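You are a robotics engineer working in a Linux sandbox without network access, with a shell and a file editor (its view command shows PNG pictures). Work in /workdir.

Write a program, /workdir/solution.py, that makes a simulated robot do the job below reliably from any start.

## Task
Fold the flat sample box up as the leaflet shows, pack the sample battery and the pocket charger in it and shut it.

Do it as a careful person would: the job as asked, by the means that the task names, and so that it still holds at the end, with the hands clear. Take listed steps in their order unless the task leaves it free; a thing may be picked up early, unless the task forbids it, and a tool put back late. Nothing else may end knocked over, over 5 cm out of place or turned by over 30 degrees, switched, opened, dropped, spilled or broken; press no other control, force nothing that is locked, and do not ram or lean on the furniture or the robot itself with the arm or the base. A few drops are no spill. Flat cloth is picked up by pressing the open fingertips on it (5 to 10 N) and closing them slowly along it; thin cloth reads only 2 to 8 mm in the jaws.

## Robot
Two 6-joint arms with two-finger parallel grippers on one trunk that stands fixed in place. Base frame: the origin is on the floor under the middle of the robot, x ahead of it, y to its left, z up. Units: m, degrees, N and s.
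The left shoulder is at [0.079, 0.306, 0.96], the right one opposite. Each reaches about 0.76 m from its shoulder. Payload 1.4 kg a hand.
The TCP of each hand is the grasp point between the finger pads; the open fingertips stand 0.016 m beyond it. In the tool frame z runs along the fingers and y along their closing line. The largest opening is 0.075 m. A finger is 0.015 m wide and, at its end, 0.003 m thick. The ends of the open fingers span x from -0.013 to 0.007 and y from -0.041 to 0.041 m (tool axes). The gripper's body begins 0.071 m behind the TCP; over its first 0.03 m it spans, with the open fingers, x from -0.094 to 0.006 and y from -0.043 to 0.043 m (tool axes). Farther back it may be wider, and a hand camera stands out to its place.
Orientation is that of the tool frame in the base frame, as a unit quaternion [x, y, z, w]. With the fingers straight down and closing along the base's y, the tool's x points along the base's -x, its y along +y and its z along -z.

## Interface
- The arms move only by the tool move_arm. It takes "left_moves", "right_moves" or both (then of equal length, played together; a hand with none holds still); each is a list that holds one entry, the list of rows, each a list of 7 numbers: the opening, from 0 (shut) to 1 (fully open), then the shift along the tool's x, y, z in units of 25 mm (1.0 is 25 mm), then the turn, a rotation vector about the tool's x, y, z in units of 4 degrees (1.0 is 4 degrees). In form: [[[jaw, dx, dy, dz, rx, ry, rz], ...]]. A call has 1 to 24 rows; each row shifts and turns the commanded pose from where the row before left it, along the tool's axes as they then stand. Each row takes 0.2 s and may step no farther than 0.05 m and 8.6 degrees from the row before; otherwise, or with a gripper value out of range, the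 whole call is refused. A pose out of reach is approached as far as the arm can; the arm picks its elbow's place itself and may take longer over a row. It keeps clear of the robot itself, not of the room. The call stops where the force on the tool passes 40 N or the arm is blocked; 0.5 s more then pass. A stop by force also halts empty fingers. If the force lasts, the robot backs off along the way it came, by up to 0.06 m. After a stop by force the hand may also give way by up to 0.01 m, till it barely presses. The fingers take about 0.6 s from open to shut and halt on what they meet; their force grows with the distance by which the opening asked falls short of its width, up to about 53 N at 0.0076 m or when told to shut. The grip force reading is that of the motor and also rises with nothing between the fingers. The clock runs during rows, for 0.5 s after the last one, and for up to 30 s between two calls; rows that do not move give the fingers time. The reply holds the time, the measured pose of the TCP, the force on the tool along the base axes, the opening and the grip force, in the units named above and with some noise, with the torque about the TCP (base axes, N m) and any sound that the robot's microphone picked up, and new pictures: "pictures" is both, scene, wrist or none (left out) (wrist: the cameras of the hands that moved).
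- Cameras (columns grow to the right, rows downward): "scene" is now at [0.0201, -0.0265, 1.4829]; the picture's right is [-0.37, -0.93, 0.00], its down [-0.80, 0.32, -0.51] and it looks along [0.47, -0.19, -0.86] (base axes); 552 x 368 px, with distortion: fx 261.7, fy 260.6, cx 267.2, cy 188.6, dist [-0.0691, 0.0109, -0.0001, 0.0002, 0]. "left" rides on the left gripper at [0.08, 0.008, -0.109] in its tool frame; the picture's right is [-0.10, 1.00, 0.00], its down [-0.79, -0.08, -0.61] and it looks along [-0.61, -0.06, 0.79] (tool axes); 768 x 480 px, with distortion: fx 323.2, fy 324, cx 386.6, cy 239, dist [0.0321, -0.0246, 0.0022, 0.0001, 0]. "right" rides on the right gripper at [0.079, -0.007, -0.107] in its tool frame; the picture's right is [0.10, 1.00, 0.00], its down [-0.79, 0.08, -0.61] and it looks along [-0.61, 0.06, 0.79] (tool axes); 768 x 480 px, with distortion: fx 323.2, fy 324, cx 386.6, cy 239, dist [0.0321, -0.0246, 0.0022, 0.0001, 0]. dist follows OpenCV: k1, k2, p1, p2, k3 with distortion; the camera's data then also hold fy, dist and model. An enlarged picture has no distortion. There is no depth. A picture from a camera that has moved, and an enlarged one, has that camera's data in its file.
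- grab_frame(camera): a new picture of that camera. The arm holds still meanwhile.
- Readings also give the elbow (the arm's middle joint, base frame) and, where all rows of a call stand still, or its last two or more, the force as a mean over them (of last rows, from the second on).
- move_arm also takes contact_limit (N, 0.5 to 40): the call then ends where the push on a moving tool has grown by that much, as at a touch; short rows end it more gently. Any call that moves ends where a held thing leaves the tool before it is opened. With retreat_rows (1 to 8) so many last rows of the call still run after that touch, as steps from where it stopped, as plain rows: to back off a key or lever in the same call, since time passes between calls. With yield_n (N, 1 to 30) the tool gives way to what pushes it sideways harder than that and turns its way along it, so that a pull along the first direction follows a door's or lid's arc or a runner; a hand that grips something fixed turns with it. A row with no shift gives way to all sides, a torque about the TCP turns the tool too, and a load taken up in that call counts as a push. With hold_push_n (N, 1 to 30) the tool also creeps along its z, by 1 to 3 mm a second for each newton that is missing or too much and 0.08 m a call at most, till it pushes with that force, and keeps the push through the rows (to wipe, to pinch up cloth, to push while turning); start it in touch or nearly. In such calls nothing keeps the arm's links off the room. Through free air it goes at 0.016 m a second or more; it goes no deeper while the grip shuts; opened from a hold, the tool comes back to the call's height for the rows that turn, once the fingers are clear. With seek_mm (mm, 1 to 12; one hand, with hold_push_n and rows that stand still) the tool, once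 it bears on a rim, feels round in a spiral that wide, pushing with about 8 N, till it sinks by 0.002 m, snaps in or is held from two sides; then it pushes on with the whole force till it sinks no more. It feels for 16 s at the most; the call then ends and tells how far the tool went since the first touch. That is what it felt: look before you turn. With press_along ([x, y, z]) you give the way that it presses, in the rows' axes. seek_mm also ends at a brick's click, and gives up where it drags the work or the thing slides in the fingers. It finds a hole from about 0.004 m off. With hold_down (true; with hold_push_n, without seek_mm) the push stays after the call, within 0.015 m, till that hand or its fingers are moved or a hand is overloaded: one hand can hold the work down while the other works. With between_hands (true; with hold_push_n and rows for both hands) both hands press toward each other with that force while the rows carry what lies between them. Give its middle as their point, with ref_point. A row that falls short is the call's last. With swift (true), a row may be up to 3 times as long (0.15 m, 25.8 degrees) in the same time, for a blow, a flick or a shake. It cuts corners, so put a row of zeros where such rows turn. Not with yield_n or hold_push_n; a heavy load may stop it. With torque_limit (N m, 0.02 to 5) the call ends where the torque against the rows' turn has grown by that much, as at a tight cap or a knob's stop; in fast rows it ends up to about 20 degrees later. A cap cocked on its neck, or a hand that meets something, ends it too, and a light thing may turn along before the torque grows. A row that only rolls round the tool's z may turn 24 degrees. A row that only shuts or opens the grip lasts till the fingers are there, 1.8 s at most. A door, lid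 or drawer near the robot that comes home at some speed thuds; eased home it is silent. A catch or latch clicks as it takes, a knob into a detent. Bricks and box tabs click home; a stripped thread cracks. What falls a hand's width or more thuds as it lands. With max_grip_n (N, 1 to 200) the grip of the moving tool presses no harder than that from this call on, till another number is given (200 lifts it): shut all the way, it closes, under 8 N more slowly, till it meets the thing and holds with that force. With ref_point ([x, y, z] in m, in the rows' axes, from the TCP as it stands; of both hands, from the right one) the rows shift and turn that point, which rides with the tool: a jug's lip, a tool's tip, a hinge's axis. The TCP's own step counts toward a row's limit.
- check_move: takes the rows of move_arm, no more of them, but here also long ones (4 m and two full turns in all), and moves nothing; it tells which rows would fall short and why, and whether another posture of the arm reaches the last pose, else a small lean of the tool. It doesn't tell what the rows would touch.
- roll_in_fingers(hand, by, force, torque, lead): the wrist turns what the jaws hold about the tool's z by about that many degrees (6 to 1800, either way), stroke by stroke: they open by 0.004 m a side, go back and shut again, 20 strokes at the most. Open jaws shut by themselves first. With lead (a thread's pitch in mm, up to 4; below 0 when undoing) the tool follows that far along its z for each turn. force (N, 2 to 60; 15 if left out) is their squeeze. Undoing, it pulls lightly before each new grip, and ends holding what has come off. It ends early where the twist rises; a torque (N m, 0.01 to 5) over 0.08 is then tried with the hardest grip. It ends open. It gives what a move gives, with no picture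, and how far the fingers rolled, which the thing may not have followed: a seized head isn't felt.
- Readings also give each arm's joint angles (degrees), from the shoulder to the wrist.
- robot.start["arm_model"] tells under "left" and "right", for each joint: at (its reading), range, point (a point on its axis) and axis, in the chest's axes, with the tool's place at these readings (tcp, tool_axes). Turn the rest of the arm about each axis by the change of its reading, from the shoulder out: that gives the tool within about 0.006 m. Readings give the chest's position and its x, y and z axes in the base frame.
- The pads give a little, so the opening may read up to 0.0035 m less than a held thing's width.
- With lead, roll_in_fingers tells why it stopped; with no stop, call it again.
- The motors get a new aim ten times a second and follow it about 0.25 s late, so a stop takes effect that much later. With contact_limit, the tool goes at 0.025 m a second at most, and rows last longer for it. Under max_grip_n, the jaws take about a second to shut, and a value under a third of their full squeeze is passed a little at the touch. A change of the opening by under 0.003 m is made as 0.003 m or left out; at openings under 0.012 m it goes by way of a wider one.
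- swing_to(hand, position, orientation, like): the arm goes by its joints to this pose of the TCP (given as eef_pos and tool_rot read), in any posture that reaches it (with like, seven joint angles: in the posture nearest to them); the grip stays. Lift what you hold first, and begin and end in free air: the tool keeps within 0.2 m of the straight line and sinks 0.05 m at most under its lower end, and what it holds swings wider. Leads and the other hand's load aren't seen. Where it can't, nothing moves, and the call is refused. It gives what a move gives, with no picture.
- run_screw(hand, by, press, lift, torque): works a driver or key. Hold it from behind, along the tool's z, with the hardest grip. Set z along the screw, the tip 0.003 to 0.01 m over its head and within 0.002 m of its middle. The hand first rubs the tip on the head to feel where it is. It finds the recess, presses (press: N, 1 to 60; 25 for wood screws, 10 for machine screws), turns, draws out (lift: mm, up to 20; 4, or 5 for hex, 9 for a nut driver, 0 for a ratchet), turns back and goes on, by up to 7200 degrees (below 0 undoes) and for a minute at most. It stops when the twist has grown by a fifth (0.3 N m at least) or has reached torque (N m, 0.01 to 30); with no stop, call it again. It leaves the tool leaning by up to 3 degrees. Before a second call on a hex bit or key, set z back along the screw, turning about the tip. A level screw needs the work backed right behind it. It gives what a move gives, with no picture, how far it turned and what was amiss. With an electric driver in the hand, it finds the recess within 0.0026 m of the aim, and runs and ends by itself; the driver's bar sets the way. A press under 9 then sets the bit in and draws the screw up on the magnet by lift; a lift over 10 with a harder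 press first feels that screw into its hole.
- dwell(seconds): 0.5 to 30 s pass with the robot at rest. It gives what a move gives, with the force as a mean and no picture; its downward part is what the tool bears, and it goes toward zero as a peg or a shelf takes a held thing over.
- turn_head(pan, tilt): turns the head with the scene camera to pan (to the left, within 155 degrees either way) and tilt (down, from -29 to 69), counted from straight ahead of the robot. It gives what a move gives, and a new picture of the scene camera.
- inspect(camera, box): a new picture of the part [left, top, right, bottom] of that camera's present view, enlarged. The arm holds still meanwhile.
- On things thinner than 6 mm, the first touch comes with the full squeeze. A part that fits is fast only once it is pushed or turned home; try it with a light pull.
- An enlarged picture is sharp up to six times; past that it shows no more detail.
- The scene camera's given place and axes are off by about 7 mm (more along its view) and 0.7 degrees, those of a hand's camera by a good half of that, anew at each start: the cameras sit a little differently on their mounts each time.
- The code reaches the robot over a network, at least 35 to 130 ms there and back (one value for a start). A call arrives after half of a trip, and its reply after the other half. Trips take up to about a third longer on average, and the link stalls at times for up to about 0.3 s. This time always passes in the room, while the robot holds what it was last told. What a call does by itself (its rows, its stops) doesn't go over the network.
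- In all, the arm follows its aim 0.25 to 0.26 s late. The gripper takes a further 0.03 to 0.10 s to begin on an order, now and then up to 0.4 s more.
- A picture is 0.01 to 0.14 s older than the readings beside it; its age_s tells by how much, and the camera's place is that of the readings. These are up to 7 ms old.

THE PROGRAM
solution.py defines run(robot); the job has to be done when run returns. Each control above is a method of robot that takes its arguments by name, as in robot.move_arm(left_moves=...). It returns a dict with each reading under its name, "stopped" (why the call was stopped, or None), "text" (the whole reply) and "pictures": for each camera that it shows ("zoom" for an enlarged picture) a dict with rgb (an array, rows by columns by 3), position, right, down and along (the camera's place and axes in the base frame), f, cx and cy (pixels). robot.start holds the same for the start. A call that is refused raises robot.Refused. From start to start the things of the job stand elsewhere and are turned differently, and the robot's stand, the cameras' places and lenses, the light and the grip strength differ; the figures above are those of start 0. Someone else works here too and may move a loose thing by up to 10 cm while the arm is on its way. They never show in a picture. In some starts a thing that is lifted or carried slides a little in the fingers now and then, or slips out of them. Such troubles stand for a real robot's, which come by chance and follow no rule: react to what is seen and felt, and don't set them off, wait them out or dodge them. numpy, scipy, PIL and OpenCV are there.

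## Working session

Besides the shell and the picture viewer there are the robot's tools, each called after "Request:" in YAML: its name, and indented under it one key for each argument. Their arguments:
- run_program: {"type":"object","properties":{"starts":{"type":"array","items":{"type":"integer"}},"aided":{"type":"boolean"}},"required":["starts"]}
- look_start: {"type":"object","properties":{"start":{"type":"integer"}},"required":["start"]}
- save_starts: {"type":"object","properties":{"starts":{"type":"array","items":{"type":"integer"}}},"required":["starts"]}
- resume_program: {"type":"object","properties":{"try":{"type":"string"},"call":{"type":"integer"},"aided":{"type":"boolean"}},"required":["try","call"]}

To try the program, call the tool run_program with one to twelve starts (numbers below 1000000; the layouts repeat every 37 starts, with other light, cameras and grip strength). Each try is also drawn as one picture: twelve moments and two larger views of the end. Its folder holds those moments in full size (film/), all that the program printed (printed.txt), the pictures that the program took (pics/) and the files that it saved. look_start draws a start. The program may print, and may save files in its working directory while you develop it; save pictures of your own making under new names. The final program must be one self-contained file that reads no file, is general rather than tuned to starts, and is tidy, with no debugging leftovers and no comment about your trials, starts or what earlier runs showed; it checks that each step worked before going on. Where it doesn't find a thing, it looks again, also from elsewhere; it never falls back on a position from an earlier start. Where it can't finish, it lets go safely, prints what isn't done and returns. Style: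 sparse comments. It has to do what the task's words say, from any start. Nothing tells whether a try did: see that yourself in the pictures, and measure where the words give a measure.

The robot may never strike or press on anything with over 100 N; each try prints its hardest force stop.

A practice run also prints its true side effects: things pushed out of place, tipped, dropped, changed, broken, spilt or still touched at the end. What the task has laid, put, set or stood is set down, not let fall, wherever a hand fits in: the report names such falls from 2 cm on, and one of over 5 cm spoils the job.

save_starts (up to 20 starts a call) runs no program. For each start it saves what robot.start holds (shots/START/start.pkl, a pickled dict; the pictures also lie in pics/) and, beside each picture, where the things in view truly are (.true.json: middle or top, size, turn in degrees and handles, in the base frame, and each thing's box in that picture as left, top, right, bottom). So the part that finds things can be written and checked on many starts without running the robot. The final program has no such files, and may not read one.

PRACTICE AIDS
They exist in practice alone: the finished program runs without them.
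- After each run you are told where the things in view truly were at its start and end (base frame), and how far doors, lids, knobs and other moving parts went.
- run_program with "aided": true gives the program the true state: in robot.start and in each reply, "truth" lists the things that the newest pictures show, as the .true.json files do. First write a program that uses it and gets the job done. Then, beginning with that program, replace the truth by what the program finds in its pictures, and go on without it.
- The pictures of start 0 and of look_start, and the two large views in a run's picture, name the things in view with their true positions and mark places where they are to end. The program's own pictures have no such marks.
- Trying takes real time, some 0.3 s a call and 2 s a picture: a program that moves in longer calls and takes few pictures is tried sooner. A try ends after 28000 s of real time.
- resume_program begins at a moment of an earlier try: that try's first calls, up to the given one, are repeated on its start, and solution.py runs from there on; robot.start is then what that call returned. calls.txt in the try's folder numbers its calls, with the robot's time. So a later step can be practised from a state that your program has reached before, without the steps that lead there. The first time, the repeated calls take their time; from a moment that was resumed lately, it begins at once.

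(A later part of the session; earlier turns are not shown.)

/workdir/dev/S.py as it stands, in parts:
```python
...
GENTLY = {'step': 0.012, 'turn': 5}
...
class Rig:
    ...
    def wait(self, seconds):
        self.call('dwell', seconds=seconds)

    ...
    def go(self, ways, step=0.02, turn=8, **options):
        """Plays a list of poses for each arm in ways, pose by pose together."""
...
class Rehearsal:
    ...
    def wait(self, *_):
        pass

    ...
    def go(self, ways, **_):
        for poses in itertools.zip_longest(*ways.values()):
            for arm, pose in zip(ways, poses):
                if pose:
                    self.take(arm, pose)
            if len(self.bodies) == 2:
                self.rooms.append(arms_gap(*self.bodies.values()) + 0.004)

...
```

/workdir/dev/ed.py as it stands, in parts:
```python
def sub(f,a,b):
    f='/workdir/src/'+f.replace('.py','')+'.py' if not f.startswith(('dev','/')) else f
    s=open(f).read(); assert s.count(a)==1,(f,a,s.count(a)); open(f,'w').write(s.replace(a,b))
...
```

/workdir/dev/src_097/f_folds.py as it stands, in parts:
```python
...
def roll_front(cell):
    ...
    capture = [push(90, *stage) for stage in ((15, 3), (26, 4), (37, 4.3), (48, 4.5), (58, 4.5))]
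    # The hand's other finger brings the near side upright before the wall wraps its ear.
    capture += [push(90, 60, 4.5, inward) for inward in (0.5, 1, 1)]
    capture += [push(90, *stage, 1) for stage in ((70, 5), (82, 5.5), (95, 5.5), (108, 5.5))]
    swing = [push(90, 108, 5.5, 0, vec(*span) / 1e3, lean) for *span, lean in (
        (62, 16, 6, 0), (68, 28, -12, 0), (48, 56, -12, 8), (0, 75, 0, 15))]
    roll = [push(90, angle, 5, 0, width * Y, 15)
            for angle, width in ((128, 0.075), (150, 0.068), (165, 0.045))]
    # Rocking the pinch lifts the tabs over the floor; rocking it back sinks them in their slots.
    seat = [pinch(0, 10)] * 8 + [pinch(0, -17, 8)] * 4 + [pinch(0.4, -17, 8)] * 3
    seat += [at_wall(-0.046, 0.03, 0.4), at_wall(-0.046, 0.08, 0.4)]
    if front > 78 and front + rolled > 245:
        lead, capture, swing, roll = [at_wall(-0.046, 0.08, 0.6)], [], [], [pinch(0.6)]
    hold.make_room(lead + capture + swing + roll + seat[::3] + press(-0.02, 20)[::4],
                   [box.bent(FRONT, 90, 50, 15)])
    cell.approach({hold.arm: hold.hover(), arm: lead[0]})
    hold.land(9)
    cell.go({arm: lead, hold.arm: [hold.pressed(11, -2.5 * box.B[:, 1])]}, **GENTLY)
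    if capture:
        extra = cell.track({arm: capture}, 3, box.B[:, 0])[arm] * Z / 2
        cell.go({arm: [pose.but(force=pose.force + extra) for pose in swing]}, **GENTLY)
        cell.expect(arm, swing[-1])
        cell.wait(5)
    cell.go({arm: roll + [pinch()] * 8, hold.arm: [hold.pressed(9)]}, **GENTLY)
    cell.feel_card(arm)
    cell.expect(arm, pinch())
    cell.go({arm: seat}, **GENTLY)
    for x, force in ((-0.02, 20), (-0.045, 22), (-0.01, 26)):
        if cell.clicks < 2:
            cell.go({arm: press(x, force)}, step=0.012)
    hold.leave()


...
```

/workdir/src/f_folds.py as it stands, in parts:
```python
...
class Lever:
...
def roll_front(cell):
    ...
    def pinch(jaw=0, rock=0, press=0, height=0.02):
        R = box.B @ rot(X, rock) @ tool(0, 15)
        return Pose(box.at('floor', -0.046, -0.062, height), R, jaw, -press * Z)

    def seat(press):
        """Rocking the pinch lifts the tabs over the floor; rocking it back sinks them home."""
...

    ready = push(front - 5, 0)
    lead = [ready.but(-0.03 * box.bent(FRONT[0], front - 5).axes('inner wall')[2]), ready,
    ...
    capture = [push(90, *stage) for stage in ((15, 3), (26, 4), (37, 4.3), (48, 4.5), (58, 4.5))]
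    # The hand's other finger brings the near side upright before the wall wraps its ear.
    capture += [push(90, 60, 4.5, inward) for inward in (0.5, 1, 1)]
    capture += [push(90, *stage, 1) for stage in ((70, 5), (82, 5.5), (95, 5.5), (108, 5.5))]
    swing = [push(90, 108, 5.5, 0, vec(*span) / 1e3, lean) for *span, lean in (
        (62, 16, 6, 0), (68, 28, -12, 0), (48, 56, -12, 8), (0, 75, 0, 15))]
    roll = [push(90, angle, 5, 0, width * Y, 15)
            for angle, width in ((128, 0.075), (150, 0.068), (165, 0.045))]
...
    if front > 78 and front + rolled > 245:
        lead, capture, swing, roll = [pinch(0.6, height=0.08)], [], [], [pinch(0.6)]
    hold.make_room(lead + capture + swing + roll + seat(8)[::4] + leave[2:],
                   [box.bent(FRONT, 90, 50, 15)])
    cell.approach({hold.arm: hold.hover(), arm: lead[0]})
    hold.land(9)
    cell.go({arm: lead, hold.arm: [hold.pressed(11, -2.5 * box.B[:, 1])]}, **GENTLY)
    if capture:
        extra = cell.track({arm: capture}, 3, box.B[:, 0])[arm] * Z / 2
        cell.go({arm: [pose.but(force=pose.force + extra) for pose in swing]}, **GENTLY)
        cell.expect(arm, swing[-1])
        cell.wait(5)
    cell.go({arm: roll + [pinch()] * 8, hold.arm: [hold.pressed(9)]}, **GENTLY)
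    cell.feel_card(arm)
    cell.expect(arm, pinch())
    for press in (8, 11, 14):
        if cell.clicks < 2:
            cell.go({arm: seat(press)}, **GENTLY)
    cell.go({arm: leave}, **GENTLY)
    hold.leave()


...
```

Request:
run_program:
  starts: [556,558,560,561,563,565,566,568,569,571,574,575]

```text
start 556: the program ran to its end; ended at 1243 s after 526 calls; force stops 0; side effects: none; picture: runs/101_start556/film.png
truly, at the start (base frame, m): flat sample box middle [0.511, -0.093, 0.741], turned -5.0 degrees; sample battery middle [0.401, 0.304, 0.748], turned -94.0 degrees; flat sample box inside top [0.511, -0.091, 0.743], turned -5.0 degrees; pocket charger middle [0.655, -0.461, 0.749], turned 29.0 degrees; flat sample box left back ear middle [0.404, 0.01, 0.741], turned to 0.0 degrees (shut 90.0, open 0.0); flat sample box left lid wing middle [0.425, 0.105, 0.741], turned to 0.0 degrees (shut 90.0, open 0.0); flat sample box left side middle [0.396, -0.082, 0.741], turned to -0.0 degrees (shut 90.0, open 0.0); flat sample box lid middle [0.528, 0.092, 0.741], turned to -0.0 degrees (shut 90.0, open 0.0); flat sample box back wall middle [0.52, 0.002, 0.741], turned to -0.0 degrees (shut 90.0, open 0.0); flat sample box left front ear middle [0.387, -0.175, 0.741], turned to -0.0 degrees (shut 90.0, open 0.0); flat sample box lid flap middle [0.536, 0.178, 0.741], turned to -0.0 degrees (shut 90.0, open 0.0); flat sample box front wall middle [0.502, -0.189, 0.741], turned to -0.0 degrees (shut 90.0, open 0.0); flat sample box inner wall middle [0.496, -0.253, 0.741], turned to -0.0 degrees (shut 90.0, open 0.0); flat sample box right lid wing middle [0.631, 0.086, 0.741], turned to 0.0 degrees (shut 90.0, open 0.0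); flat sample box wall top middle [0.499, -0.221, 0.741], turned to -0.0 degrees (shut 90.0, open 0.0); flat sample box right back ear middle [0.634, -0.012, 0.741], turned to 0.0 degrees (shut 90.0, open 0.0)
truly, at the end (base frame, m): flat sample box middle [0.412, -0.042, 0.741], turned 0.0 degrees; sample battery middle [0.374, -0.038, 0.751], turned 0.0 degrees; flat sample box wall top middle [0.412, -0.105, 0.8], turned to 79.6 degrees (shut 90.0, open 0.0)
truly, parts that move: flat sample box left back ear turns from 90 (shut) to 0 (open) degrees: 0 at the start, -9.1 to 151.4 on the way, 89.4 at the end; flat sample box left lid wing turns from 90 (shut) to 0 (open) degrees: 0 at the start, 0 to 150.1 on the way, 88.9 at the end; flat sample box left side turns from 90 (shut) to 0 (open) degrees: -0 at the start, -0 to 139.2 on the way, 89.4 at the end; flat sample box lid turns from 90 (shut) to 0 (open) degrees: -0 at the start, -0 to 92.8 on the way, 92.8 at the end; flat sample box back wall turns from 90 (shut) to 0 (open) degrees: -0 at the start, -0.5 to 90.4 on the way, 87.8 at the end; flat sample box left front ear turns from 90 (shut) to 0 (open) degrees: -0 at the start, -9.2 to 151 on the way, 89.6 at the end; flat sample box lid flap turns from 90 (shut) to 0 (open) degrees: -0 at the start, -14.2 to 111.2 on the way, 85.9 at the end; flat sample box front wall turns from 90 (shut) to 0 (open) degrees: -0 at the start, -0 to 90.9 on the way, 89.7 at the end
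The box is folded, packed and shut.

start 558: the program ran to its end; ended at 1022 s after 443 calls; force stops 0; side effects: none; picture: runs/101_start558/film.png
truly, at the start (base frame, m): flat sample box middle [0.373, -0.08, 0.741], turned -1.0 degrees; sample battery middle [0.371, 0.278, 0.748], turned -133.0 degrees; flat sample box inside top [0.373, -0.078, 0.743], turned -1.0 degrees; pocket charger middle [0.439, -0.416, 0.749], turned 152.0 degrees; flat sample box left back ear middle [0.26, 0.015, 0.741], turned to 0.0 degrees (shut 90.0, open 0.0); flat sample box left lid wing middle [0.274, 0.111, 0.741], turned to 0.0 degrees (shut 90.0, open 0.0); flat sample box back wall middle [0.375, 0.016, 0.741], turned to -0.0 degrees (shut 90.0, open 0.0); flat sample box left side middle [0.258, -0.078, 0.741], turned to -0.0 degrees (shut 90.0, open 0.0); flat sample box lid middle [0.377, 0.106, 0.741], turned to -0.0 degrees (shut 90.0, open 0.0); flat sample box lid flap middle [0.379, 0.192, 0.741], turned to -0.0 degrees (shut 90.0, open 0.0); flat sample box left front ear middle [0.256, -0.17, 0.741], turned to -0.0 degrees (shut 90.0, open 0.0); flat sample box right lid wing middle [0.48, 0.108, 0.741], turned to 0.0 degrees (shut 90.0, open 0.0); flat sample box right back ear middle [0.491, 0.011, 0.741], turned to 0.0 degrees (shut 90.0, open 0.0); flat sample box front wall middle [0.372, -0.176, 0.741], turned to -0.0 degrees (shut 90.0, open 0.0); flat sample box right side middle [0.489, -0.082, 0.741], turned to -0.0 degrees (shut 90.0, open 0.0); flat sample box wall top middle [0.371, -0.208, 0.741], turned to -0.0 degrees (shut 90.0, open 0.0)
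truly, at the end (base frame, m): sample battery middle [0.382, -0.036, 0.751], turned -179.0 degrees
truly, parts that move: flat sample box left back ear turns from 90 (shut) to 0 (open) degrees: 0 at the start, -3.2 to 150.7 on the way, 89.4 at the end; flat sample box left lid wing turns from 90 (shut) to 0 (open) degrees: 0 at the start, 0 to 150.1 on the way, 88.8 at the end; flat sample box back wall turns from 90 (shut) to 0 (open) degrees: -0 at the start, -0.2 to 90.4 on the way, 87.8 at the end; flat sample box left side turns from 90 (shut) to 0 (open) degrees: -0 at the start, -0 to 135.4 on the way, 89.4 at the end; flat sample box lid turns from 90 (shut) to 0 (open) degrees: -0 at the start, -0 to 91.7 on the way, 91.7 at the end; flat sample box lid flap turns from 90 (shut) to 0 (open) degrees: -0 at the start, -15 to 111.5 on the way, 88.1 at the end; flat sample box left front ear turns from 90 (shut) to 0 (open) degrees: -0 at the start, -3.2 to 151.5 on the way, 89.6 at the end; flat sample box right lid wing turns from 90 (shut) to 0 (open) degrees: 0 at the start, 0 to 150.5 on the way, 89.2 at the end
Hitch: row 1 (row 1: the arm can't take that pose from this posture; short by 0.0 m and 5.0 degrees)
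The box is folded, packed and shut.

start 560: the program ran to its end; ended at 1185 s after 494 calls; force stops 0; side effects: none; picture: runs/101_start560/film.png
truly, at the start (base frame, m): flat sample box middle [0.386, -0.048, 0.741], turned 0.0 degrees; sample battery middle [0.291, 0.3, 0.748], turned 130.0 degrees; flat sample box inside top [0.386, -0.047, 0.743], turned 0.0 degrees; pocket charger middle [0.467, -0.303, 0.749], turned -81.0 degrees; flat sample box left front ear middle [0.271, -0.141, 0.741], turned to -0.0 degrees (shut 90.0, open 0.0); flat sample box back wall middle [0.386, 0.047, 0.741], turned to -0.0 degrees (shut 90.0, open 0.0); flat sample box left lid wing middle [0.282, 0.141, 0.741], turned to 0.0 degrees (shut 90.0, open 0.0); flat sample box left back ear middle [0.27, 0.044, 0.741], turned to 0.0 degrees (shut 90.0, open 0.0); flat sample box lid middle [0.386, 0.138, 0.741], turned to -0.0 degrees (shut 90.0, open 0.0); flat sample box front wall middle [0.386, -0.144, 0.741], turned to -0.0 degrees (shut 90.0, open 0.0); flat sample box left side middle [0.27, -0.049, 0.741], turned to -0.0 degrees (shut 90.0, open 0.0); flat sample box wall top middle [0.386, -0.177, 0.741], turned to -0.0 degrees (shut 90.0, open 0.0); flat sample box inner wall middle [0.386, -0.208, 0.741], turned to -0.0 degrees (shut 90.0, open 0.0); flat sample box lid flap middle [0.386, 0.224, 0.741], turned to -0.0 degrees (shut 90.0, open 0.0); flat sample box right lid wing middle [0.489, 0.141, 0.741], turned to 0.0 degrees (shut 90.0, open 0.0); flat sample box right back ear middle [0.501, 0.044, 0.741], turned to 0.0 degrees (shut 90.0, open 0.0)
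truly, at the end (base frame, m): sample battery middle [0.379, -0.041, 0.751], turned 0.0 degrees; flat sample box wall top middle [0.415, -0.104, 0.8], turned to 80.1 degrees (shut 90.0, open 0.0)
truly, parts that move: flat sample box left front ear turns from 90 (shut) to 0 (open) degrees: -0 at the start, -11.2 to 151.4 on the way, 89.6 at the end; flat sample box back wall turns from 90 (shut) to 0 (open) degrees: -0 at the start, -0.5 to 90.4 on the way, 87.8 at the end; flat sample box left lid wing turns from 90 (shut) to 0 (open) degrees: 0 at the start, 0 to 150.2 on the way, 89 at the end; flat sample box left back ear turns from 90 (shut) to 0 (open) degrees: 0 at the start, -11.2 to 150.5 on the way, 89.5 at the end; flat sample box lid turns from 90 (shut) to 0 (open) degrees: -0 at the start, -0 to 92 on the way, 92 at the end; flat sample box front wall turns from 90 (shut) to 0 (open) degrees: -0 at the start, -0 to 90.7 on the way, 89.6 at the end; flat sample box left side turns from 90 (shut) to 0 (open) degrees: -0 at the start, -0 to 139.6 on the way, 90.3 at the end; flat sample box wall top turns from 90 (shut) to 0 (open) degrees: -0 at the start, -0.1 to 97.3 on the way, 80.1 at the end
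The box is folded, packed and shut.

start 561: the program ran to its end; ended at 1185 s after 494 calls; force stops 0; side effects: none; picture: runs/101_start561/film.png
truly, at the start (base frame, m): flat sample box middle [0.488, -0.009, 0.741], turned -170.0 degrees; sample battery middle [0.393, 0.303, 0.748], turned -175.0 degrees; flat sample box inside top [0.488, -0.01, 0.743], turned -170.0 degrees; pocket charger middle [0.435, -0.411, 0.749], turned -16.0 degrees; flat sample box right back ear middle [0.39, -0.12, 0.741], turned to 0.0 degrees (shut 90.0, open 0.0); flat sample box right front ear middle [0.358, 0.063, 0.741], turned to -0.0 degrees (shut 90.0, open 0.0); flat sample box right lid wing middle [0.419, -0.213, 0.741], turned to 0.0 degrees (shut 90.0, open 0.0); flat sample box right side middle [0.374, -0.029, 0.741], turned to -0.0 degrees (shut 90.0, open 0.0); flat sample box inner wall middle [0.46, 0.149, 0.741], turned to -0.0 degrees (shut 90.0, open 0.0); flat sample box wall top middle [0.466, 0.118, 0.741], turned to -0.0 degrees (shut 90.0, open 0.0); flat sample box back wall middle [0.505, -0.103, 0.741], turned to -0.0 degrees (shut 90.0, open 0.0); flat sample box front wall middle [0.472, 0.086, 0.741], turned to -0.0 degrees (shut 90.0, open 0.0); flat sample box lid middle [0.52, -0.192, 0.741], turned to -0.0 degrees (shut 90.0, open 0.0); flat sample box lid flap middle [0.535, -0.277, 0.741], turned to -0.0 degrees (shut 90.0, open 0.0); flat sample box left lid wing middle [0.623, -0.177, 0.741], turned to 0.0 degrees (shut 90.0, open 0.0); flat sample box left back ear middle [0.618, -0.08, 0.741], turned to 0.0 degrees (shut 90.0, open 0.0)
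truly, at the end (base frame, m): flat sample box middle [0.398, 0.052, 0.741], turned 178.0 degrees; sample battery middle [0.363, 0.047, 0.751], turned 178.0 degrees; flat sample box wall top middle [0.4, 0.116, 0.8], turned to 81.9 degrees (shut 90.0, open 0.0)
truly, parts that move: flat sample box right back ear turns from 90 (shut) to 0 (open) degrees: 0 at the start, -4.2 to 151.4 on the way, 89.5 at the end; flat sample box right front ear turns from 90 (shut) to 0 (open) degrees: -0 at the start, -4.2 to 150.4 on the way, 89.6 at the end; flat sample box right lid wing turns from 90 (shut) to 0 (open) degrees: 0 at the start, 0 to 150.3 on the way, 88.9 at the end; flat sample box right side turns from 90 (shut) to 0 (open) degrees: -0 at the start, -0 to 136.8 on the way, 90.9 at the end; flat sample box inner wall turns from 90 (shut) to 0 (open) degrees: -0 at the start, -0 to 104.1 on the way, 98.5 at the end; flat sample box wall top turns from 90 (shut) to 0 (open) degrees: -0 at the start, -0 to 97.1 on the way, 81.9 at the end; flat sample box back wall turns from 90 (shut) to 0 (open) degrees: -0 at the start, -0.1 to 90.4 on the way, 87.8 at the end; flat sample box front wall turns from 90 (shut) to 0 (open) degrees: -0 at the start, -0 to 91.2 on the way, 89.6 at the end
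Hitch: row 1 (row 1: the arm can't take that pose from this posture; short by 0.0 m and 4.0 degrees)
The box is folded, packed and shut.

start 563: the program ran to its end; ended at 1193 s after 498 calls; force stops 0; side effects: none; picture: runs/101_start563/film.png
truly, at the start (base frame, m): flat sample box middle [0.402, -0.079, 0.741], turned 153.0 degrees; sample battery middle [0.294, 0.304, 0.748], turned 36.0 degrees; flat sample box inside top [0.401, -0.08, 0.743], turned 153.0 degrees; pocket charger middle [0.379, -0.41, 0.749], turned -65.0 degrees; flat sample box back wall middle [0.358, -0.164, 0.741], turned to -0.0 degrees (shut 90.0, open 0.0); flat sample box lid middle [0.316, -0.244, 0.741], turned to -0.0 degrees (shut 90.0, open 0.0); flat sample box left lid wing middle [0.407, -0.294, 0.741], turned to 0.0 degrees (shut 90.0, open 0.0); flat sample box right lid wing middle [0.223, -0.2, 0.741], turned to 0.0 degrees (shut 90.0, open 0.0); flat sample box left back ear middle [0.462, -0.214, 0.741], turned to 0.0 degrees (shut 90.0, open 0.0); flat sample box right back ear middle [0.257, -0.108, 0.741], turned to 0.0 degrees (shut 90.0, open 0.0); flat sample box lid flap middle [0.277, -0.321, 0.741], turned to -0.0 degrees (shut 90.0, open 0.0); flat sample box left side middle [0.505, -0.132, 0.741], turned to -0.0 degrees (shut 90.0, open 0.0); flat sample box right side middle [0.299, -0.026, 0.741], turned to -0.0 degrees (shut 90.0, open 0.0); flat sample box front wall middle [0.446, 0.006, 0.741], turned to -0.0 degrees (shut 90.0, open 0.0); flat sample box left front ear middle [0.547, -0.049, 0.741], turned to -0.0 degrees (shut 90.0, open 0.0); flat sample box right front ear middle [0.342, 0.057, 0.741], turned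 to -0.0 degrees (shut 90.0, open 0.0)
truly, at the end (base frame, m): flat sample box middle [0.416, -0.008, 0.741], turned -174.0 degrees; sample battery middle [0.383, -0.016, 0.751], turned 6.0 degrees
truly, parts that move: flat sample box back wall turns from 90 (shut) to 0 (open) degrees: -0 at the start, -0.9 to 90.4 on the way, 87.8 at the end; flat sample box lid turns from 90 (shut) to 0 (open) degrees: -0 at the start, -0.1 to 91.9 on the way, 91.9 at the end; flat sample box left lid wing turns from 90 (shut) to 0 (open) degrees: 0 at the start, 0 to 150.8 on the way, 89.3 at the end; flat sample box right lid wing turns from 90 (shut) to 0 (open) degrees: 0 at the start, 0 to 150.8 on the way, 89.3 at the end; flat sample box left back ear turns from 90 (shut) to 0 (open) degrees: 0 at the start, -2 to 148.7 on the way, 89.5 at the end; flat sample box right back ear turns from 90 (shut) to 0 (open) degrees: 0 at the start, -3.9 to 150.7 on the way, 89.4 at the end; flat sample box lid flap turns from 90 (shut) to 0 (open) degrees: -0 at the start, -14.1 to 114.3 on the way, 87.8 at the end; flat sample box left side turns from 90 (shut) to 0 (open) degrees: -0 at the start, -0 to 135.4 on the way, 90 at the end
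The box is folded, packed and shut.

start 565: the program ran to its end; ended at 1246 s after 525 calls; force stops 0; side effects: none; picture: runs/101_start565/film.png
truly, at the start (base frame, m): flat sample box middle [0.365, -0.009, 0.741], turned -34.0 degrees; sample battery middle [0.366, 0.348, 0.748], turned 95.0 degrees; flat sample box inside top [0.366, -0.008, 0.743], turned -34.0 degrees; pocket charger middle [0.393, -0.251, 0.749], turned 75.0 degrees; flat sample box right front ear middle [0.408, -0.15, 0.741], turned to -0.0 degrees (shut 90.0, open 0.0); flat sample box wall top middle [0.293, -0.115, 0.741], turned to -0.0 degrees (shut 90.0, open 0.0); flat sample box inner wall middle [0.275, -0.142, 0.741], turned to -0.0 degrees (shut 90.0, open 0.0); flat sample box front wall middle [0.311, -0.088, 0.741], turned to -0.0 degrees (shut 90.0, open 0.0); flat sample box right side middle [0.461, -0.074, 0.741], turned to -0.0 degrees (shut 90.0, open 0.0); flat sample box left front ear middle [0.217, -0.021, 0.741], turned to -0.0 degrees (shut 90.0, open 0.0); flat sample box right back ear middle [0.512, 0.003, 0.741], turned to 0.0 degrees (shut 90.0, open 0.0); flat sample box left side middle [0.269, 0.056, 0.741], turned to -0.0 degrees (shut 90.0, open 0.0); flat sample box back wall middle [0.418, 0.07, 0.741], turned to -0.0 degrees (shut 90.0, open 0.0); flat sample box left back ear middle [0.321, 0.132, 0.741], turned to 0.0 degrees (shut 90.0, open 0.0); flat sample box right lid wing middle [0.557, 0.09, 0.741], turned to 0.0 degrees (shut 90.0, open 0.0); flat sample box lid middle [0.469, 0.145, 0.741], turned to -0.0 degrees (shut 90.0, open 0.0)
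truly, at the end (base frame, m): sample battery middle [0.379, -0.051, 0.751], turned -1.0 degrees; flat sample box wall top middle [0.416, -0.117, 0.8], turned to 75.4 degrees (shut 90.0, open 0.0)
truly, parts that move: flat sample box right front ear turns from 90 (shut) to 0 (open) degrees: -0 at the start, -3 to 151.6 on the way, 89.6 at the end; flat sample box wall top turns from 90 (shut) to 0 (open) degrees: -0 at the start, -0 to 97.7 on the way, 75.4 at the end; flat sample box inner wall turns from 90 (shut) to 0 (open) degrees: -0 at the start, -0 to 112.5 on the way, 103.7 at the end; flat sample box front wall turns from 90 (shut) to 0 (open) degrees: -0 at the start, -0 to 90.9 on the way, 89.7 at the end; flat sample box right side turns from 90 (shut) to 0 (open) degrees: -0 at the start, -0 to 136 on the way, 90.3 at the end; flat sample box left front ear turns from 90 (shut) to 0 (open) degrees: -0 at the start, -2 to 151 on the way, 89.6 at the end; flat sample box right back ear turns from 90 (shut) to 0 (open) degrees: 0 at the start, -2.9 to 151.3 on the way, 89.5 at the end; flat sample box left side turns from 90 (shut) to 0 (open) degrees: -0 at the start, -0 to 135.3 on the way, 89.7 at the end
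The box is folded, packed and shut.

start 566: the program ran to its end; ended at 1318 s after 543 calls; force stops 0; side effects: none; picture: runs/101_start566/film.png
truly, at the start (base frame, m): flat sample box middle [0.477, -0.061, 0.741], turned -6.0 degrees; sample battery middle [0.59, 0.262, 0.748], turned 86.0 degrees; flat sample box inside top [0.477, -0.059, 0.743], turned -6.0 degrees; pocket charger middle [0.574, -0.478, 0.749], turned 84.0 degrees; flat sample box lid flap middle [0.504, 0.21, 0.741], turned to -0.0 degrees (shut 90.0, open 0.0); flat sample box left lid wing middle [0.393, 0.138, 0.741], turned to 0.0 degrees (shut 90.0, open 0.0); flat sample box inner wall middle [0.461, -0.22, 0.741], turned to -0.0 degrees (shut 90.0, open 0.0); flat sample box left front ear middle [0.352, -0.142, 0.741], turned to -0.0 degrees (shut 90.0, open 0.0); flat sample box lid middle [0.495, 0.124, 0.741], turned to -0.0 degrees (shut 90.0, open 0.0); flat sample box wall top middle [0.464, -0.189, 0.741], turned to -0.0 degrees (shut 90.0, open 0.0)
truly, at the end (base frame, m): sample battery middle [0.419, -0.029, 0.751], turned 180.0 degrees
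truly, parts that move: flat sample box lid flap turns from 90 (shut) to 0 (open) degrees: -0 at the start, -14.6 to 114.8 on the way, 84.7 at the end; flat sample box left lid wing turns from 90 (shut) to 0 (open) degrees: 0 at the start, 0 to 150.5 on the way, 89 at the end; flat sample box inner wall turns from 90 (shut) to 0 (open) degrees: -0 at the start, -0 to 104.4 on the way, 102.5 at the end; flat sample box left front ear turns from 90 (shut) to 0 (open) degrees: -0 at the start, -4.3 to 151.2 on the way, 89.6 at the end; flat sample box lid turns from 90 (shut) to 0 (open) degrees: -0 at the start, -0 to 95.1 on the way, 95.1 at the end; flat sample box wall top turns from 90 (shut) to 0 (open) degrees: -0 at the start, -0.1 to 97 on the way, 76.6 at the end; flat sample box left back ear turns from 90 (shut) to 0 (open) degrees: 0 at the start, -4.3 to 149.9 on the way, 89.4 at the end; flat sample box back wall turns from 90 (shut) to 0 (open) degrees: -0 at the start, -0.7 to 90.4 on the way, 88 at the end
The box is folded, packed and shut.

start 568: the program ran to its end; ended at 1087 s after 470 calls; force stops 0; side effects: none; picture: runs/101_start568/film.png
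truly, at the start (base frame, m): flat sample box middle [0.362, -0.061, 0.741], turned 8.0 degrees; sample battery middle [0.445, 0.313, 0.748], turned -149.0 degrees; flat sample box inside top [0.362, -0.06, 0.743], turned 8.0 degrees; pocket charger middle [0.402, -0.354, 0.749], turned -152.0 degrees; flat sample box back wall middle [0.349, 0.033, 0.741], turned to -0.0 degrees (shut 90.0, open 0.0); flat sample box lid middle [0.335, 0.123, 0.741], turned to -0.0 degrees (shut 90.0, open 0.0); flat sample box left lid wing middle [0.233, 0.111, 0.741], turned to 0.0 degrees (shut 90.0, open 0.0); flat sample box left back ear middle [0.235, 0.013, 0.741], turned to 0.0 degrees (shut 90.0, open 0.0); flat sample box left front ear middle [0.262, -0.17, 0.741], turned to -0.0 degrees (shut 90.0, open 0.0); flat sample box front wall middle [0.376, -0.156, 0.741], turned to -0.0 degrees (shut 90.0, open 0.0); flat sample box lid flap middle [0.323, 0.208, 0.741], turned to -0.0 degrees (shut 90.0, open 0.0); flat sample box right lid wing middle [0.437, 0.141, 0.741], turned to 0.0 degrees (shut 90.0, open 0.0); flat sample box left side middle [0.248, -0.078, 0.741], turned to -0.0 degrees (shut 90.0, open 0.0); flat sample box wall top middle [0.381, -0.188, 0.741], turned to -0.0 degrees (shut 90.0, open 0.0); flat sample box right back ear middle [0.463, 0.047, 0.741], turned to 0.0 degrees (shut 90.0, open 0.0); flat sample box inner wall middle [0.386, -0.22, 0.741], turned to -0.0 degrees (shut 90.0, open 0.0)
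truly, at the end (base frame, m): flat sample box middle [0.41, -0.061, 0.741], turned -11.0 degrees; sample battery middle [0.376, -0.047, 0.751], turned 170.0 degrees; flat sample box wall top middle [0.399, -0.124, 0.8], turned to 82.8 degrees (shut 90.0, open 0.0)
truly, parts that move: flat sample box back wall turns from 90 (shut) to 0 (open) degrees: -0 at the start, -0.7 to 90.4 on the way, 87.8 at the end; flat sample box lid turns from 90 (shut) to 0 (open) degrees: -0 at the start, -0 to 91.9 on the way, 91.9 at the end; flat sample box left lid wing turns from 90 (shut) to 0 (open) degrees: 0 at the start, 0 to 151.9 on the way, 90 at the end; flat sample box left back ear turns from 90 (shut) to 0 (open) degrees: 0 at the start, -11.1 to 150.8 on the way, 89.4 at the end; flat sample box left front ear turns from 90 (shut) to 0 (open) degrees: -0 at the start, -11.1 to 150.9 on the way, 89.6 at the end; flat sample box front wall turns from 90 (shut) to 0 (open) degrees: -0 at the start, -0 to 91.4 on the way, 89.6 at the end; flat sample box lid flap turns from 90 (shut) to 0 (open) degrees: -0 at the start, -20.7 to 114.8 on the way, 87.9 at the end; flat sample box right lid wing turns from 90 (shut) to 0 (open) degrees: 0 at the start, 0 to 150.9 on the way, 89.4 at the end
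The box is folded, packed and shut.

start 569: the program ran to its end; ended at 1362 s after 568 calls; force stops 0; side effects: none; picture: runs/101_start569/film.png
truly, at the start (base frame, m): flat sample box middle [0.519, -0.069, 0.741], turned 21.0 degrees; sample battery middle [0.531, 0.257, 0.748], turned -15.0 degrees; flat sample box inside top [0.518, -0.067, 0.743], turned 21.0 degrees; pocket charger middle [0.487, -0.346, 0.749], turned -147.0 degrees; flat sample box lid flap middle [0.421, 0.186, 0.741], turned to -0.0 degrees (shut 90.0, open 0.0); flat sample box right lid wing middle [0.547, 0.145, 0.741], turned to 0.0 degrees (shut 90.0, open 0.0); flat sample box lid middle [0.452, 0.105, 0.741], turned to -0.0 degrees (shut 90.0, open 0.0)
truly, at the end (base frame, m): sample battery middle [0.374, -0.042, 0.751], turned 179.0 degrees; flat sample box wall top middle [0.411, -0.114, 0.8], turned to 79.9 degrees (shut 90.0, open 0.0); flat sample box front wall middle [0.411, -0.118, 0.771], turned to 89.6 degrees (shut 90.0, open 0.0)
truly, parts that move: flat sample box lid flap turns from 90 (shut) to 0 (open) degrees: -0 at the start, -16.5 to 119.4 on the way, 87.9 at the end; flat sample box right lid wing turns from 90 (shut) to 0 (open) degrees: 0 at the start, 0 to 151.2 on the way, 89.5 at the end; flat sample box lid turns from 90 (shut) to 0 (open) degrees: -0 at the start, -0.1 to 91.9 on the way, 91.9 at the end; flat sample box left front ear turns from 90 (shut) to 0 (open) degrees: -0 at the start, -3.7 to 151.3 on the way, 89.6 at the end; flat sample box left lid wing turns from 90 (shut) to 0 (open) degrees: 0 at the start, 0 to 151.1 on the way, 89.5 at the end; flat sample box back wall turns from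 90 (shut) to 0 (open) degrees: -0 at the start, -0.4 to 90.4 on the way, 87.8 at the end; flat sample box left back ear turns from 90 (shut) to 0 (open) degrees: 0 at the start, -3.7 to 150.7 on the way, 89.4 at the end; flat sample box right back ear turns from 90 (shut) to 0 (open) degrees: 0 at the start, -1.9 to 151.3 on the way, 89.5 at the end
The box is folded, packed and shut.

start 571: the program ran to its end; ended at 1226 s after 533 calls; force stops 0; side effects: none; picture: runs/101_start571/film.png
truly, at the start (base frame, m): flat sample box middle [0.505, -0.073, 0.741], turned 156.0 degrees; sample battery middle [0.464, 0.258, 0.748], turned 159.0 degrees; flat sample box inside top [0.504, -0.074, 0.743], turned 156.0 degrees; pocket charger middle [0.4, -0.449, 0.749], turned 22.0 degrees; flat sample box right lid wing middle [0.333, -0.203, 0.741], turned to 0.0 degrees (shut 90.0, open 0.0); flat sample box right back ear middle [0.361, -0.11, 0.741], turned to 0.0 degrees (shut 90.0, open 0.0); flat sample box lid middle [0.428, -0.242, 0.741], turned to -0.0 degrees (shut 90.0, open 0.0); flat sample box right side middle [0.399, -0.025, 0.741], turned to -0.0 degrees (shut 90.0, open 0.0); flat sample box right front ear middle [0.438, 0.059, 0.741], turned to -0.0 degrees (shut 90.0, open 0.0); flat sample box back wall middle [0.465, -0.16, 0.741], turned to -0.0 degrees (shut 90.0, open 0.0); flat sample box lid flap middle [0.393, -0.321, 0.741], turned to -0.0 degrees (shut 90.0, open 0.0); flat sample box left lid wing middle [0.521, -0.288, 0.741], turned to 0.0 degrees (shut 90.0, open 0.0); flat sample box left back ear middle [0.572, -0.205, 0.741], turned to 0.0 degrees (shut 90.0, open 0.0); flat sample box front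 wall middle [0.544, 0.015, 0.741], turned to -0.0 degrees (shut 90.0, open 0.0); flat sample box wall top middle [0.557, 0.044, 0.741], turned to -0.0 degrees (shut 90.0, open 0.0); flat sample box inner wall middle [0.571, 0.073, 0.741], turned to -0.0 degrees (shut 90.0, open 0.0)
truly, at the end (base frame, m): flat sample box middle [0.41, 0.039, 0.741], turned 179.0 degrees; sample battery middle [0.375, 0.033, 0.751], turned 179.0 degrees; flat sample box wall top middle [0.412, 0.103, 0.8], turned to 84.6 degrees (shut 90.0, open 0.0)
truly, parts that move: flat sample box right lid wing turns from 90 (shut) to 0 (open) degrees: 0 at the start, 0 to 150.8 on the way, 89.3 at the end; flat sample box right back ear turns from 90 (shut) to 0 (open) degrees: 0 at the start, -2.1 to 150.5 on the way, 89.5 at the end; flat sample box lid turns from 90 (shut) to 0 (open) degrees: -0 at the start, -0 to 92.1 on the way, 92.1 at the end; flat sample box right side turns from 90 (shut) to 0 (open) degrees: -0 at the start, -0 to 135.5 on the way, 90.3 at the end; flat sample box right front ear turns from 90 (shut) to 0 (open) degrees: -0 at the start, -2.1 to 151.4 on the way, 89.6 at the end; flat sample box back wall turns from 90 (shut) to 0 (open) degrees: -0 at the start, -0.3 to 90.4 on the way, 87.8 at the end; flat sample box lid flap turns from 90 (shut) to 0 (open) degrees: -0 at the start, -17.8 to 118.6 on the way, 87.4 at the end; flat sample box left lid wing turns from 90 (shut) to 0 (open) degrees: 0 at the start, 0 to 150.9 on the way, 89.6 at the end
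The box is folded, packed and shut.

start 574: the program ran to its end; ended at 1340 s after 553 calls; force stops 0; side effects: none; picture: runs/101_start574/film.png
truly, at the start (base frame, m): flat sample box middle [0.51, 0.026, 0.741], turned 24.0 degrees; sample battery middle [0.551, 0.309, 0.748], turned -118.0 degrees; flat sample box inside top [0.51, 0.028, 0.743], turned 24.0 degrees; pocket charger middle [0.405, -0.255, 0.749], turned 142.0 degrees; flat sample box left side middle [0.405, -0.021, 0.741], turned to -0.0 degrees (shut 90.0, open 0.0); flat sample box left front ear middle [0.442, -0.105, 0.741], turned to -0.0 degrees (shut 90.0, open 0.0); flat sample box left back ear middle [0.367, 0.064, 0.741], turned to 0.0 degrees (shut 90.0, open 0.0); flat sample box front wall middle [0.549, -0.061, 0.741], turned to -0.0 degrees (shut 90.0, open 0.0); flat sample box wall top middle [0.562, -0.091, 0.741], turned to -0.0 degrees (shut 90.0, open 0.0); flat sample box inner wall middle [0.575, -0.12, 0.741], turned to -0.0 degrees (shut 90.0, open 0.0); flat sample box left lid wing middle [0.339, 0.157, 0.741], turned to 0.0 degrees (shut 90.0, open 0.0); flat sample box back wall middle [0.472, 0.114, 0.741], turned to -0.0 degrees (shut 90.0, open 0.0); flat sample box lid flap middle [0.4, 0.275, 0.741], turned to -0.0 degrees (shut 90.0, open 0.0); flat sample box lid middle [0.435, 0.197, 0.741], turned to -0.0 degrees (shut 90.0, open 0.0); flat sample box right side middle [0.616, 0.073, 0.741], turned to -0.0 degrees (shut 90.0, open 0.0); flat sample box right front ear middle [0.653, -0.012, 0.741], turned to -0.0 degrees (shut 90.0, open 0.0)
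truly, at the end (base frame, m): flat sample box middle [0.389, -0.06, 0.741], turned 0.0 degrees; sample battery middle [0.356, -0.06, 0.751], turned 1.0 degrees; flat sample box wall top middle [0.39, -0.124, 0.8], turned to 81.1 degrees (shut 90.0, open 0.0)
truly, parts that move: flat sample box left side turns from 90 (shut) to 0 (open) degrees: -0 at the start, -0 to 136.3 on the way, 90.1 at the end; flat sample box left front ear turns from 90 (shut) to 0 (open) degrees: -0 at the start, -5.1 to 151.1 on the way, 89.6 at the end; flat sample box left back ear turns from 90 (shut) to 0 (open) degrees: 0 at the start, -5.1 to 150.8 on the way, 89.5 at the end; flat sample box front wall turns from 90 (shut) to 0 (open) degrees: -0 at the start, -0 to 90.9 on the way, 89.6 at the end; flat sample box wall top turns from 90 (shut) to 0 (open) degrees: -0 at the start, -0.1 to 96.8 on the way, 81.1 at the end; flat sample box inner wall turns from 90 (shut) to 0 (open) degrees: -0 at the start, -0 to 99.5 on the way, 98.1 at the end; flat sample box left lid wing turns from 90 (shut) to 0 (open) degrees: 0 at the start, 0 to 150.9 on the way, 89.5 at the end; flat sample box back wall turns from 90 (shut) to 0 (open) degrees: -0 at the start, -1.1 to 90.4 on the way, 87.8 at the end
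The box is folded, packed and shut.

start 575: the program ran to its end; ended at 1214 s after 511 calls; force stops 0; side effects: none; picture: runs/101_start575/film.png
truly, at the start (base frame, m): flat sample box middle [0.387, -0.089, 0.741], turned -163.0 degrees; sample battery middle [0.453, 0.185, 0.748], turned -111.0 degrees; flat sample box inside top [0.387, -0.091, 0.743], turned -163.0 degrees; pocket charger middle [0.43, -0.448, 0.749], turned 77.0 degrees; flat sample box right back ear middle [0.304, -0.212, 0.741], turned to 0.0 degrees (shut 90.0, open 0.0); flat sample box right side middle [0.276, -0.123, 0.741], turned to -0.0 degrees (shut 90.0, open 0.0); flat sample box right lid wing middle [0.344, -0.301, 0.741], turned to 0.0 degrees (shut 90.0, open 0.0); flat sample box back wall middle [0.415, -0.181, 0.741], turned to -0.0 degrees (shut 90.0, open 0.0); flat sample box right front ear middle [0.249, -0.035, 0.741], turned to -0.0 degrees (shut 90.0, open 0.0); flat sample box lid middle [0.441, -0.267, 0.741], turned to -0.0 degrees (shut 90.0, open 0.0); flat sample box front wall middle [0.359, 0.002, 0.741], turned to -0.0 degrees (shut 90.0, open 0.0); flat sample box wall top middle [0.349, 0.033, 0.741], turned to -0.0 degrees (shut 90.0, open 0.0); flat sample box lid flap middle [0.467, -0.349, 0.741], turned to -0.0 degrees (shut 90.0, open 0.0); flat sample box left back ear middle [0.524, -0.144, 0.741], turned to 0.0 degrees (shut 90.0, open 0.0); flat sample box left side middle [0.497, -0.055, 0.741], turned to -0.0 degrees (shut 90.0, open 0.0); flat sample box inner wall middle [0.34, 0.064, 0.741], turned to -0.0 degrees (shut 90.0, open 0.0)
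truly, at the end (base frame, m): flat sample box middle [0.4, 0.056, 0.741], turned 179.0 degrees; sample battery middle [0.365, 0.05, 0.751], turned -180.0 degrees; flat sample box wall top middle [0.401, 0.12, 0.8], turned to 75.5 degrees (shut 90.0, open 0.0)
truly, parts that move: flat sample box right back ear turns from 90 (shut) to 0 (open) degrees: 0 at the start, -7.5 to 151.2 on the way, 89.4 at the end; flat sample box right side turns from 90 (shut) to 0 (open) degrees: -0 at the start, -0 to 138 on the way, 89.2 at the end; flat sample box right lid wing turns from 90 (shut) to 0 (open) degrees: 0 at the start, 0 to 150.3 on the way, 89.3 at the end; flat sample box back wall turns from 90 (shut) to 0 (open) degrees: -0 at the start, -0.3 to 90.4 on the way, 87.8 at the end; flat sample box right front ear turns from 90 (shut) to 0 (open) degrees: -0 at the start, -7.6 to 151.9 on the way, 89.6 at the end; flat sample box lid turns from 90 (shut) to 0 (open) degrees: -0 at the start, -0 to 91.6 on the way, 91.6 at the end; flat sample box front wall turns from 90 (shut) to 0 (open) degrees: -0 at the start, -0 to 92.8 on the way, 89.7 at the end; flat sample box wall top turns from 90 (shut) to 0 (open) degrees: -0 at the start, -0.1 to 79.4 on the way, 75.5 at the end
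The box is folded, packed and shut.
```

```bash
cd /workdir; for r in 073 079 085 097 100; do echo -n "$r: "; for d in runs/${r}_*; do grep -o " top=[0-9]*" $d/log.txt | tail -1 | tr -d '\n'; done; echo; done; for r in 073 079 085 097 100; do echo -n "$r: "; for d in runs/${r}_*; do grep -o " in=[0-9]*" $d/log.txt | tail -1 | tr -d '\n'; done; echo; done; for d in runs/100_*; do grep -o " top=[0-9]*" $d/log.txt | tr -d '\n' | sed 's/top=//g'; echo; done
```

```text
073:  top=80 top=81 top=1 top=87 top=82 top=84 top=84 top=82 top=85 top=81 top=86 top=87
079:  top=84 top=84 top=83 top=81 top=81 top=84 top=82 top=83 top=82 top=81 top=84 top=81
085:  top=86 top=85 top=84 top=86 top=82 top=83 top=87 top=81 top=82 top=84 top=84 top=82
097:  top=80 top=81 top=86 top=80 top=85 top=83 top=84 top=85 top=85 top=83 top=81 top=81
100:  top=81 top=85 top=82 top=77 top=83 top=84 top=85 top=83 top=84 top=84 top=88 top=84
073:  in=1 in=98 in=1 in=92 in=98 in=95 in=96 in=1 in=1 in=98 in=1 in=94
079:  in=1 in=95 in=96 in=1 in=1 in=3 in=98 in=1 in=98 in=99 in=96 in=99
085:  in=1 in=96 in=97 in=1 in=99 in=97 in=92 in=99 in=97 in=96 in=96 in=98
097:  in=99 in=1 in=93 in=1 in=95 in=96 in=1 in=1 in=1 in=1 in=98 in=98
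100:  in=1 in=1 in=98 in=102 in=96 in=1 in=1 in=1 in=1 in=95 in=1 in=95
 1 1 81 81 81 81 81 81 81
 1 1 85 85 85 85 85 85 85 85 85 85 85 85
 1 80 80 80 80 80 80 80 80 80 82
 1 1 77 77 77 77 77 77 77 77 77
 1 1 83 83 83 83 83 83 83 83 83 83 83 83 83
 1 1 83 83 83 83 83 83 83 83 83 83 83 84
 1 1 83 83 83 83 85
 1 1 81 81 81 81 81 81 81 82 82 82 82 83
 1 1 83 83 83 83 83 83 83 83 84
 1 84 84 84 84 84 84 84 84 84 84 84 84 84 84
 1 1 86 86 86 86 86 86 88
 1 1 84 84 84 84 84 84 84 84 84
```

```bash
cd /workdir; python3 - <<'EOF'
import sys; sys.path.insert(0, 'dev')
from ed import *
sub('f_folds', '''    def seat(press):
        """Rocking the pinch lifts the tabs over the floor; rocking it back sinks them home."""
        return [pinch(0, 10)] * 8 + [pinch(0, -17, press)] * 5 + [pinch(0, -8)] * 3

''', '')
sub('f_folds', '''    leave = [pinch(0.4, -8)] * 3 + [pinch(0.4, height=0.03), pinch(0.4, height=0.08)]
''', '''    # Rocking the pinch lifts the tabs over the floor; rocking it back sinks them in their slots.
    seat = [pinch(0, 10)] * 8 + [pinch(0, -17, 8)] * 4
    leave = [pinch(0, -17)] * 3 + [pinch(0.4, -17)] * 3
    leave += [pinch(0.4, height=height) for height in (0.03, 0.08)]
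''')
sub('f_folds', "seat(8)[::4] + leave[2:]", "seat[::4] + leave[-3:]")
sub('f_folds', '''    for press in (8, 11, 14):
        if cell.clicks < 2:
            cell.go({arm: seat(press)}, **GENTLY)
''', '''    cell.go({arm: seat}, **GENTLY)
    cell.wait(10)
''')
EOF
sed -n '/def pinch/,/hold.leave/p' src/f_folds.py; ./build "Dev.stop = lambda step: 'back ear' in step.name"
```

```text
    def pinch(jaw=0, rock=0, press=0, height=0.02):
        R = box.B @ rot(X, rock) @ tool(0, 15)
        return Pose(box.at('floor', -0.046, -0.062, height), R, jaw, -press * Z)

    ready = push(front - 5, 0)
    lead = [ready.but(-0.03 * box.bent(FRONT[0], front - 5).axes('inner wall')[2]), ready,
            push(max(front, 65), 10, 1.5)]
    capture = [push(90, *stage) for stage in ((15, 3), (26, 4), (37, 4.3), (48, 4.5), (58, 4.5))]
    # The hand's other finger brings the near side upright before the wall wraps its ear.
    capture += [push(90, 60, 4.5, inward) for inward in (0.5, 1, 1)]
    capture += [push(90, *stage, 1) for stage in ((70, 5), (82, 5.5), (95, 5.5), (108, 5.5))]
    swing = [push(90, 108, 5.5, 0, vec(*span) / 1e3, lean) for *span, lean in (
        (62, 16, 6, 0), (68, 28, -12, 0), (48, 56, -12, 8), (0, 75, 0, 15))]
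    roll = [push(90, angle, 5, 0, width * Y, 15)
            for angle, width in ((128, 0.075), (150, 0.068), (165, 0.045))]
    # Rocking the pinch lifts the tabs over the floor; rocking it back sinks them in their slots.
    seat = [pinch(0, 10)] * 8 + [pinch(0, -17, 8)] * 4
    leave = [pinch(0, -17)] * 3 + [pinch(0.4, -17)] * 3
    leave += [pinch(0.4, height=height) for height in (0.03, 0.08)]
    if front > 78 and front + rolled > 245:
        lead, capture, swing, roll = [pinch(0.6, height=0.08)], [], [], [pinch(0.6)]
    hold.make_room(lead + capture + swing + roll + seat[::4] + leave[-3:],
                   [box.bent(FRONT, 90, 50, 15)])
    cell.approach({hold.arm: hold.hover(), arm: lead[0]})
    hold.land(9)
    cell.go({arm: lead, hold.arm: [hold.pressed(11, -2.5 * box.B[:, 1])]}, **GENTLY)
    if capture:
        extra = cell.track({arm: capture}, 3, box.B[:, 0])[arm] * Z / 2
        cell.go({arm: [pose.but(force=pose.force + extra) for pose in swing]}, **GENTLY)
        cell.expect(arm, swing[-1])
        cell.wait(5)
    cell.go({arm: roll + [pinch()] * 8, hold.arm: [hold.pressed(9)]}, **GENTLY)
    cell.feel_card(arm)
    cell.expect(arm, pinch())
    cell.go({arm: seat}, **GENTLY)
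    cell.wait(10)
    cell.go({arm: leave}, **GENTLY)
    hold.leave()
```

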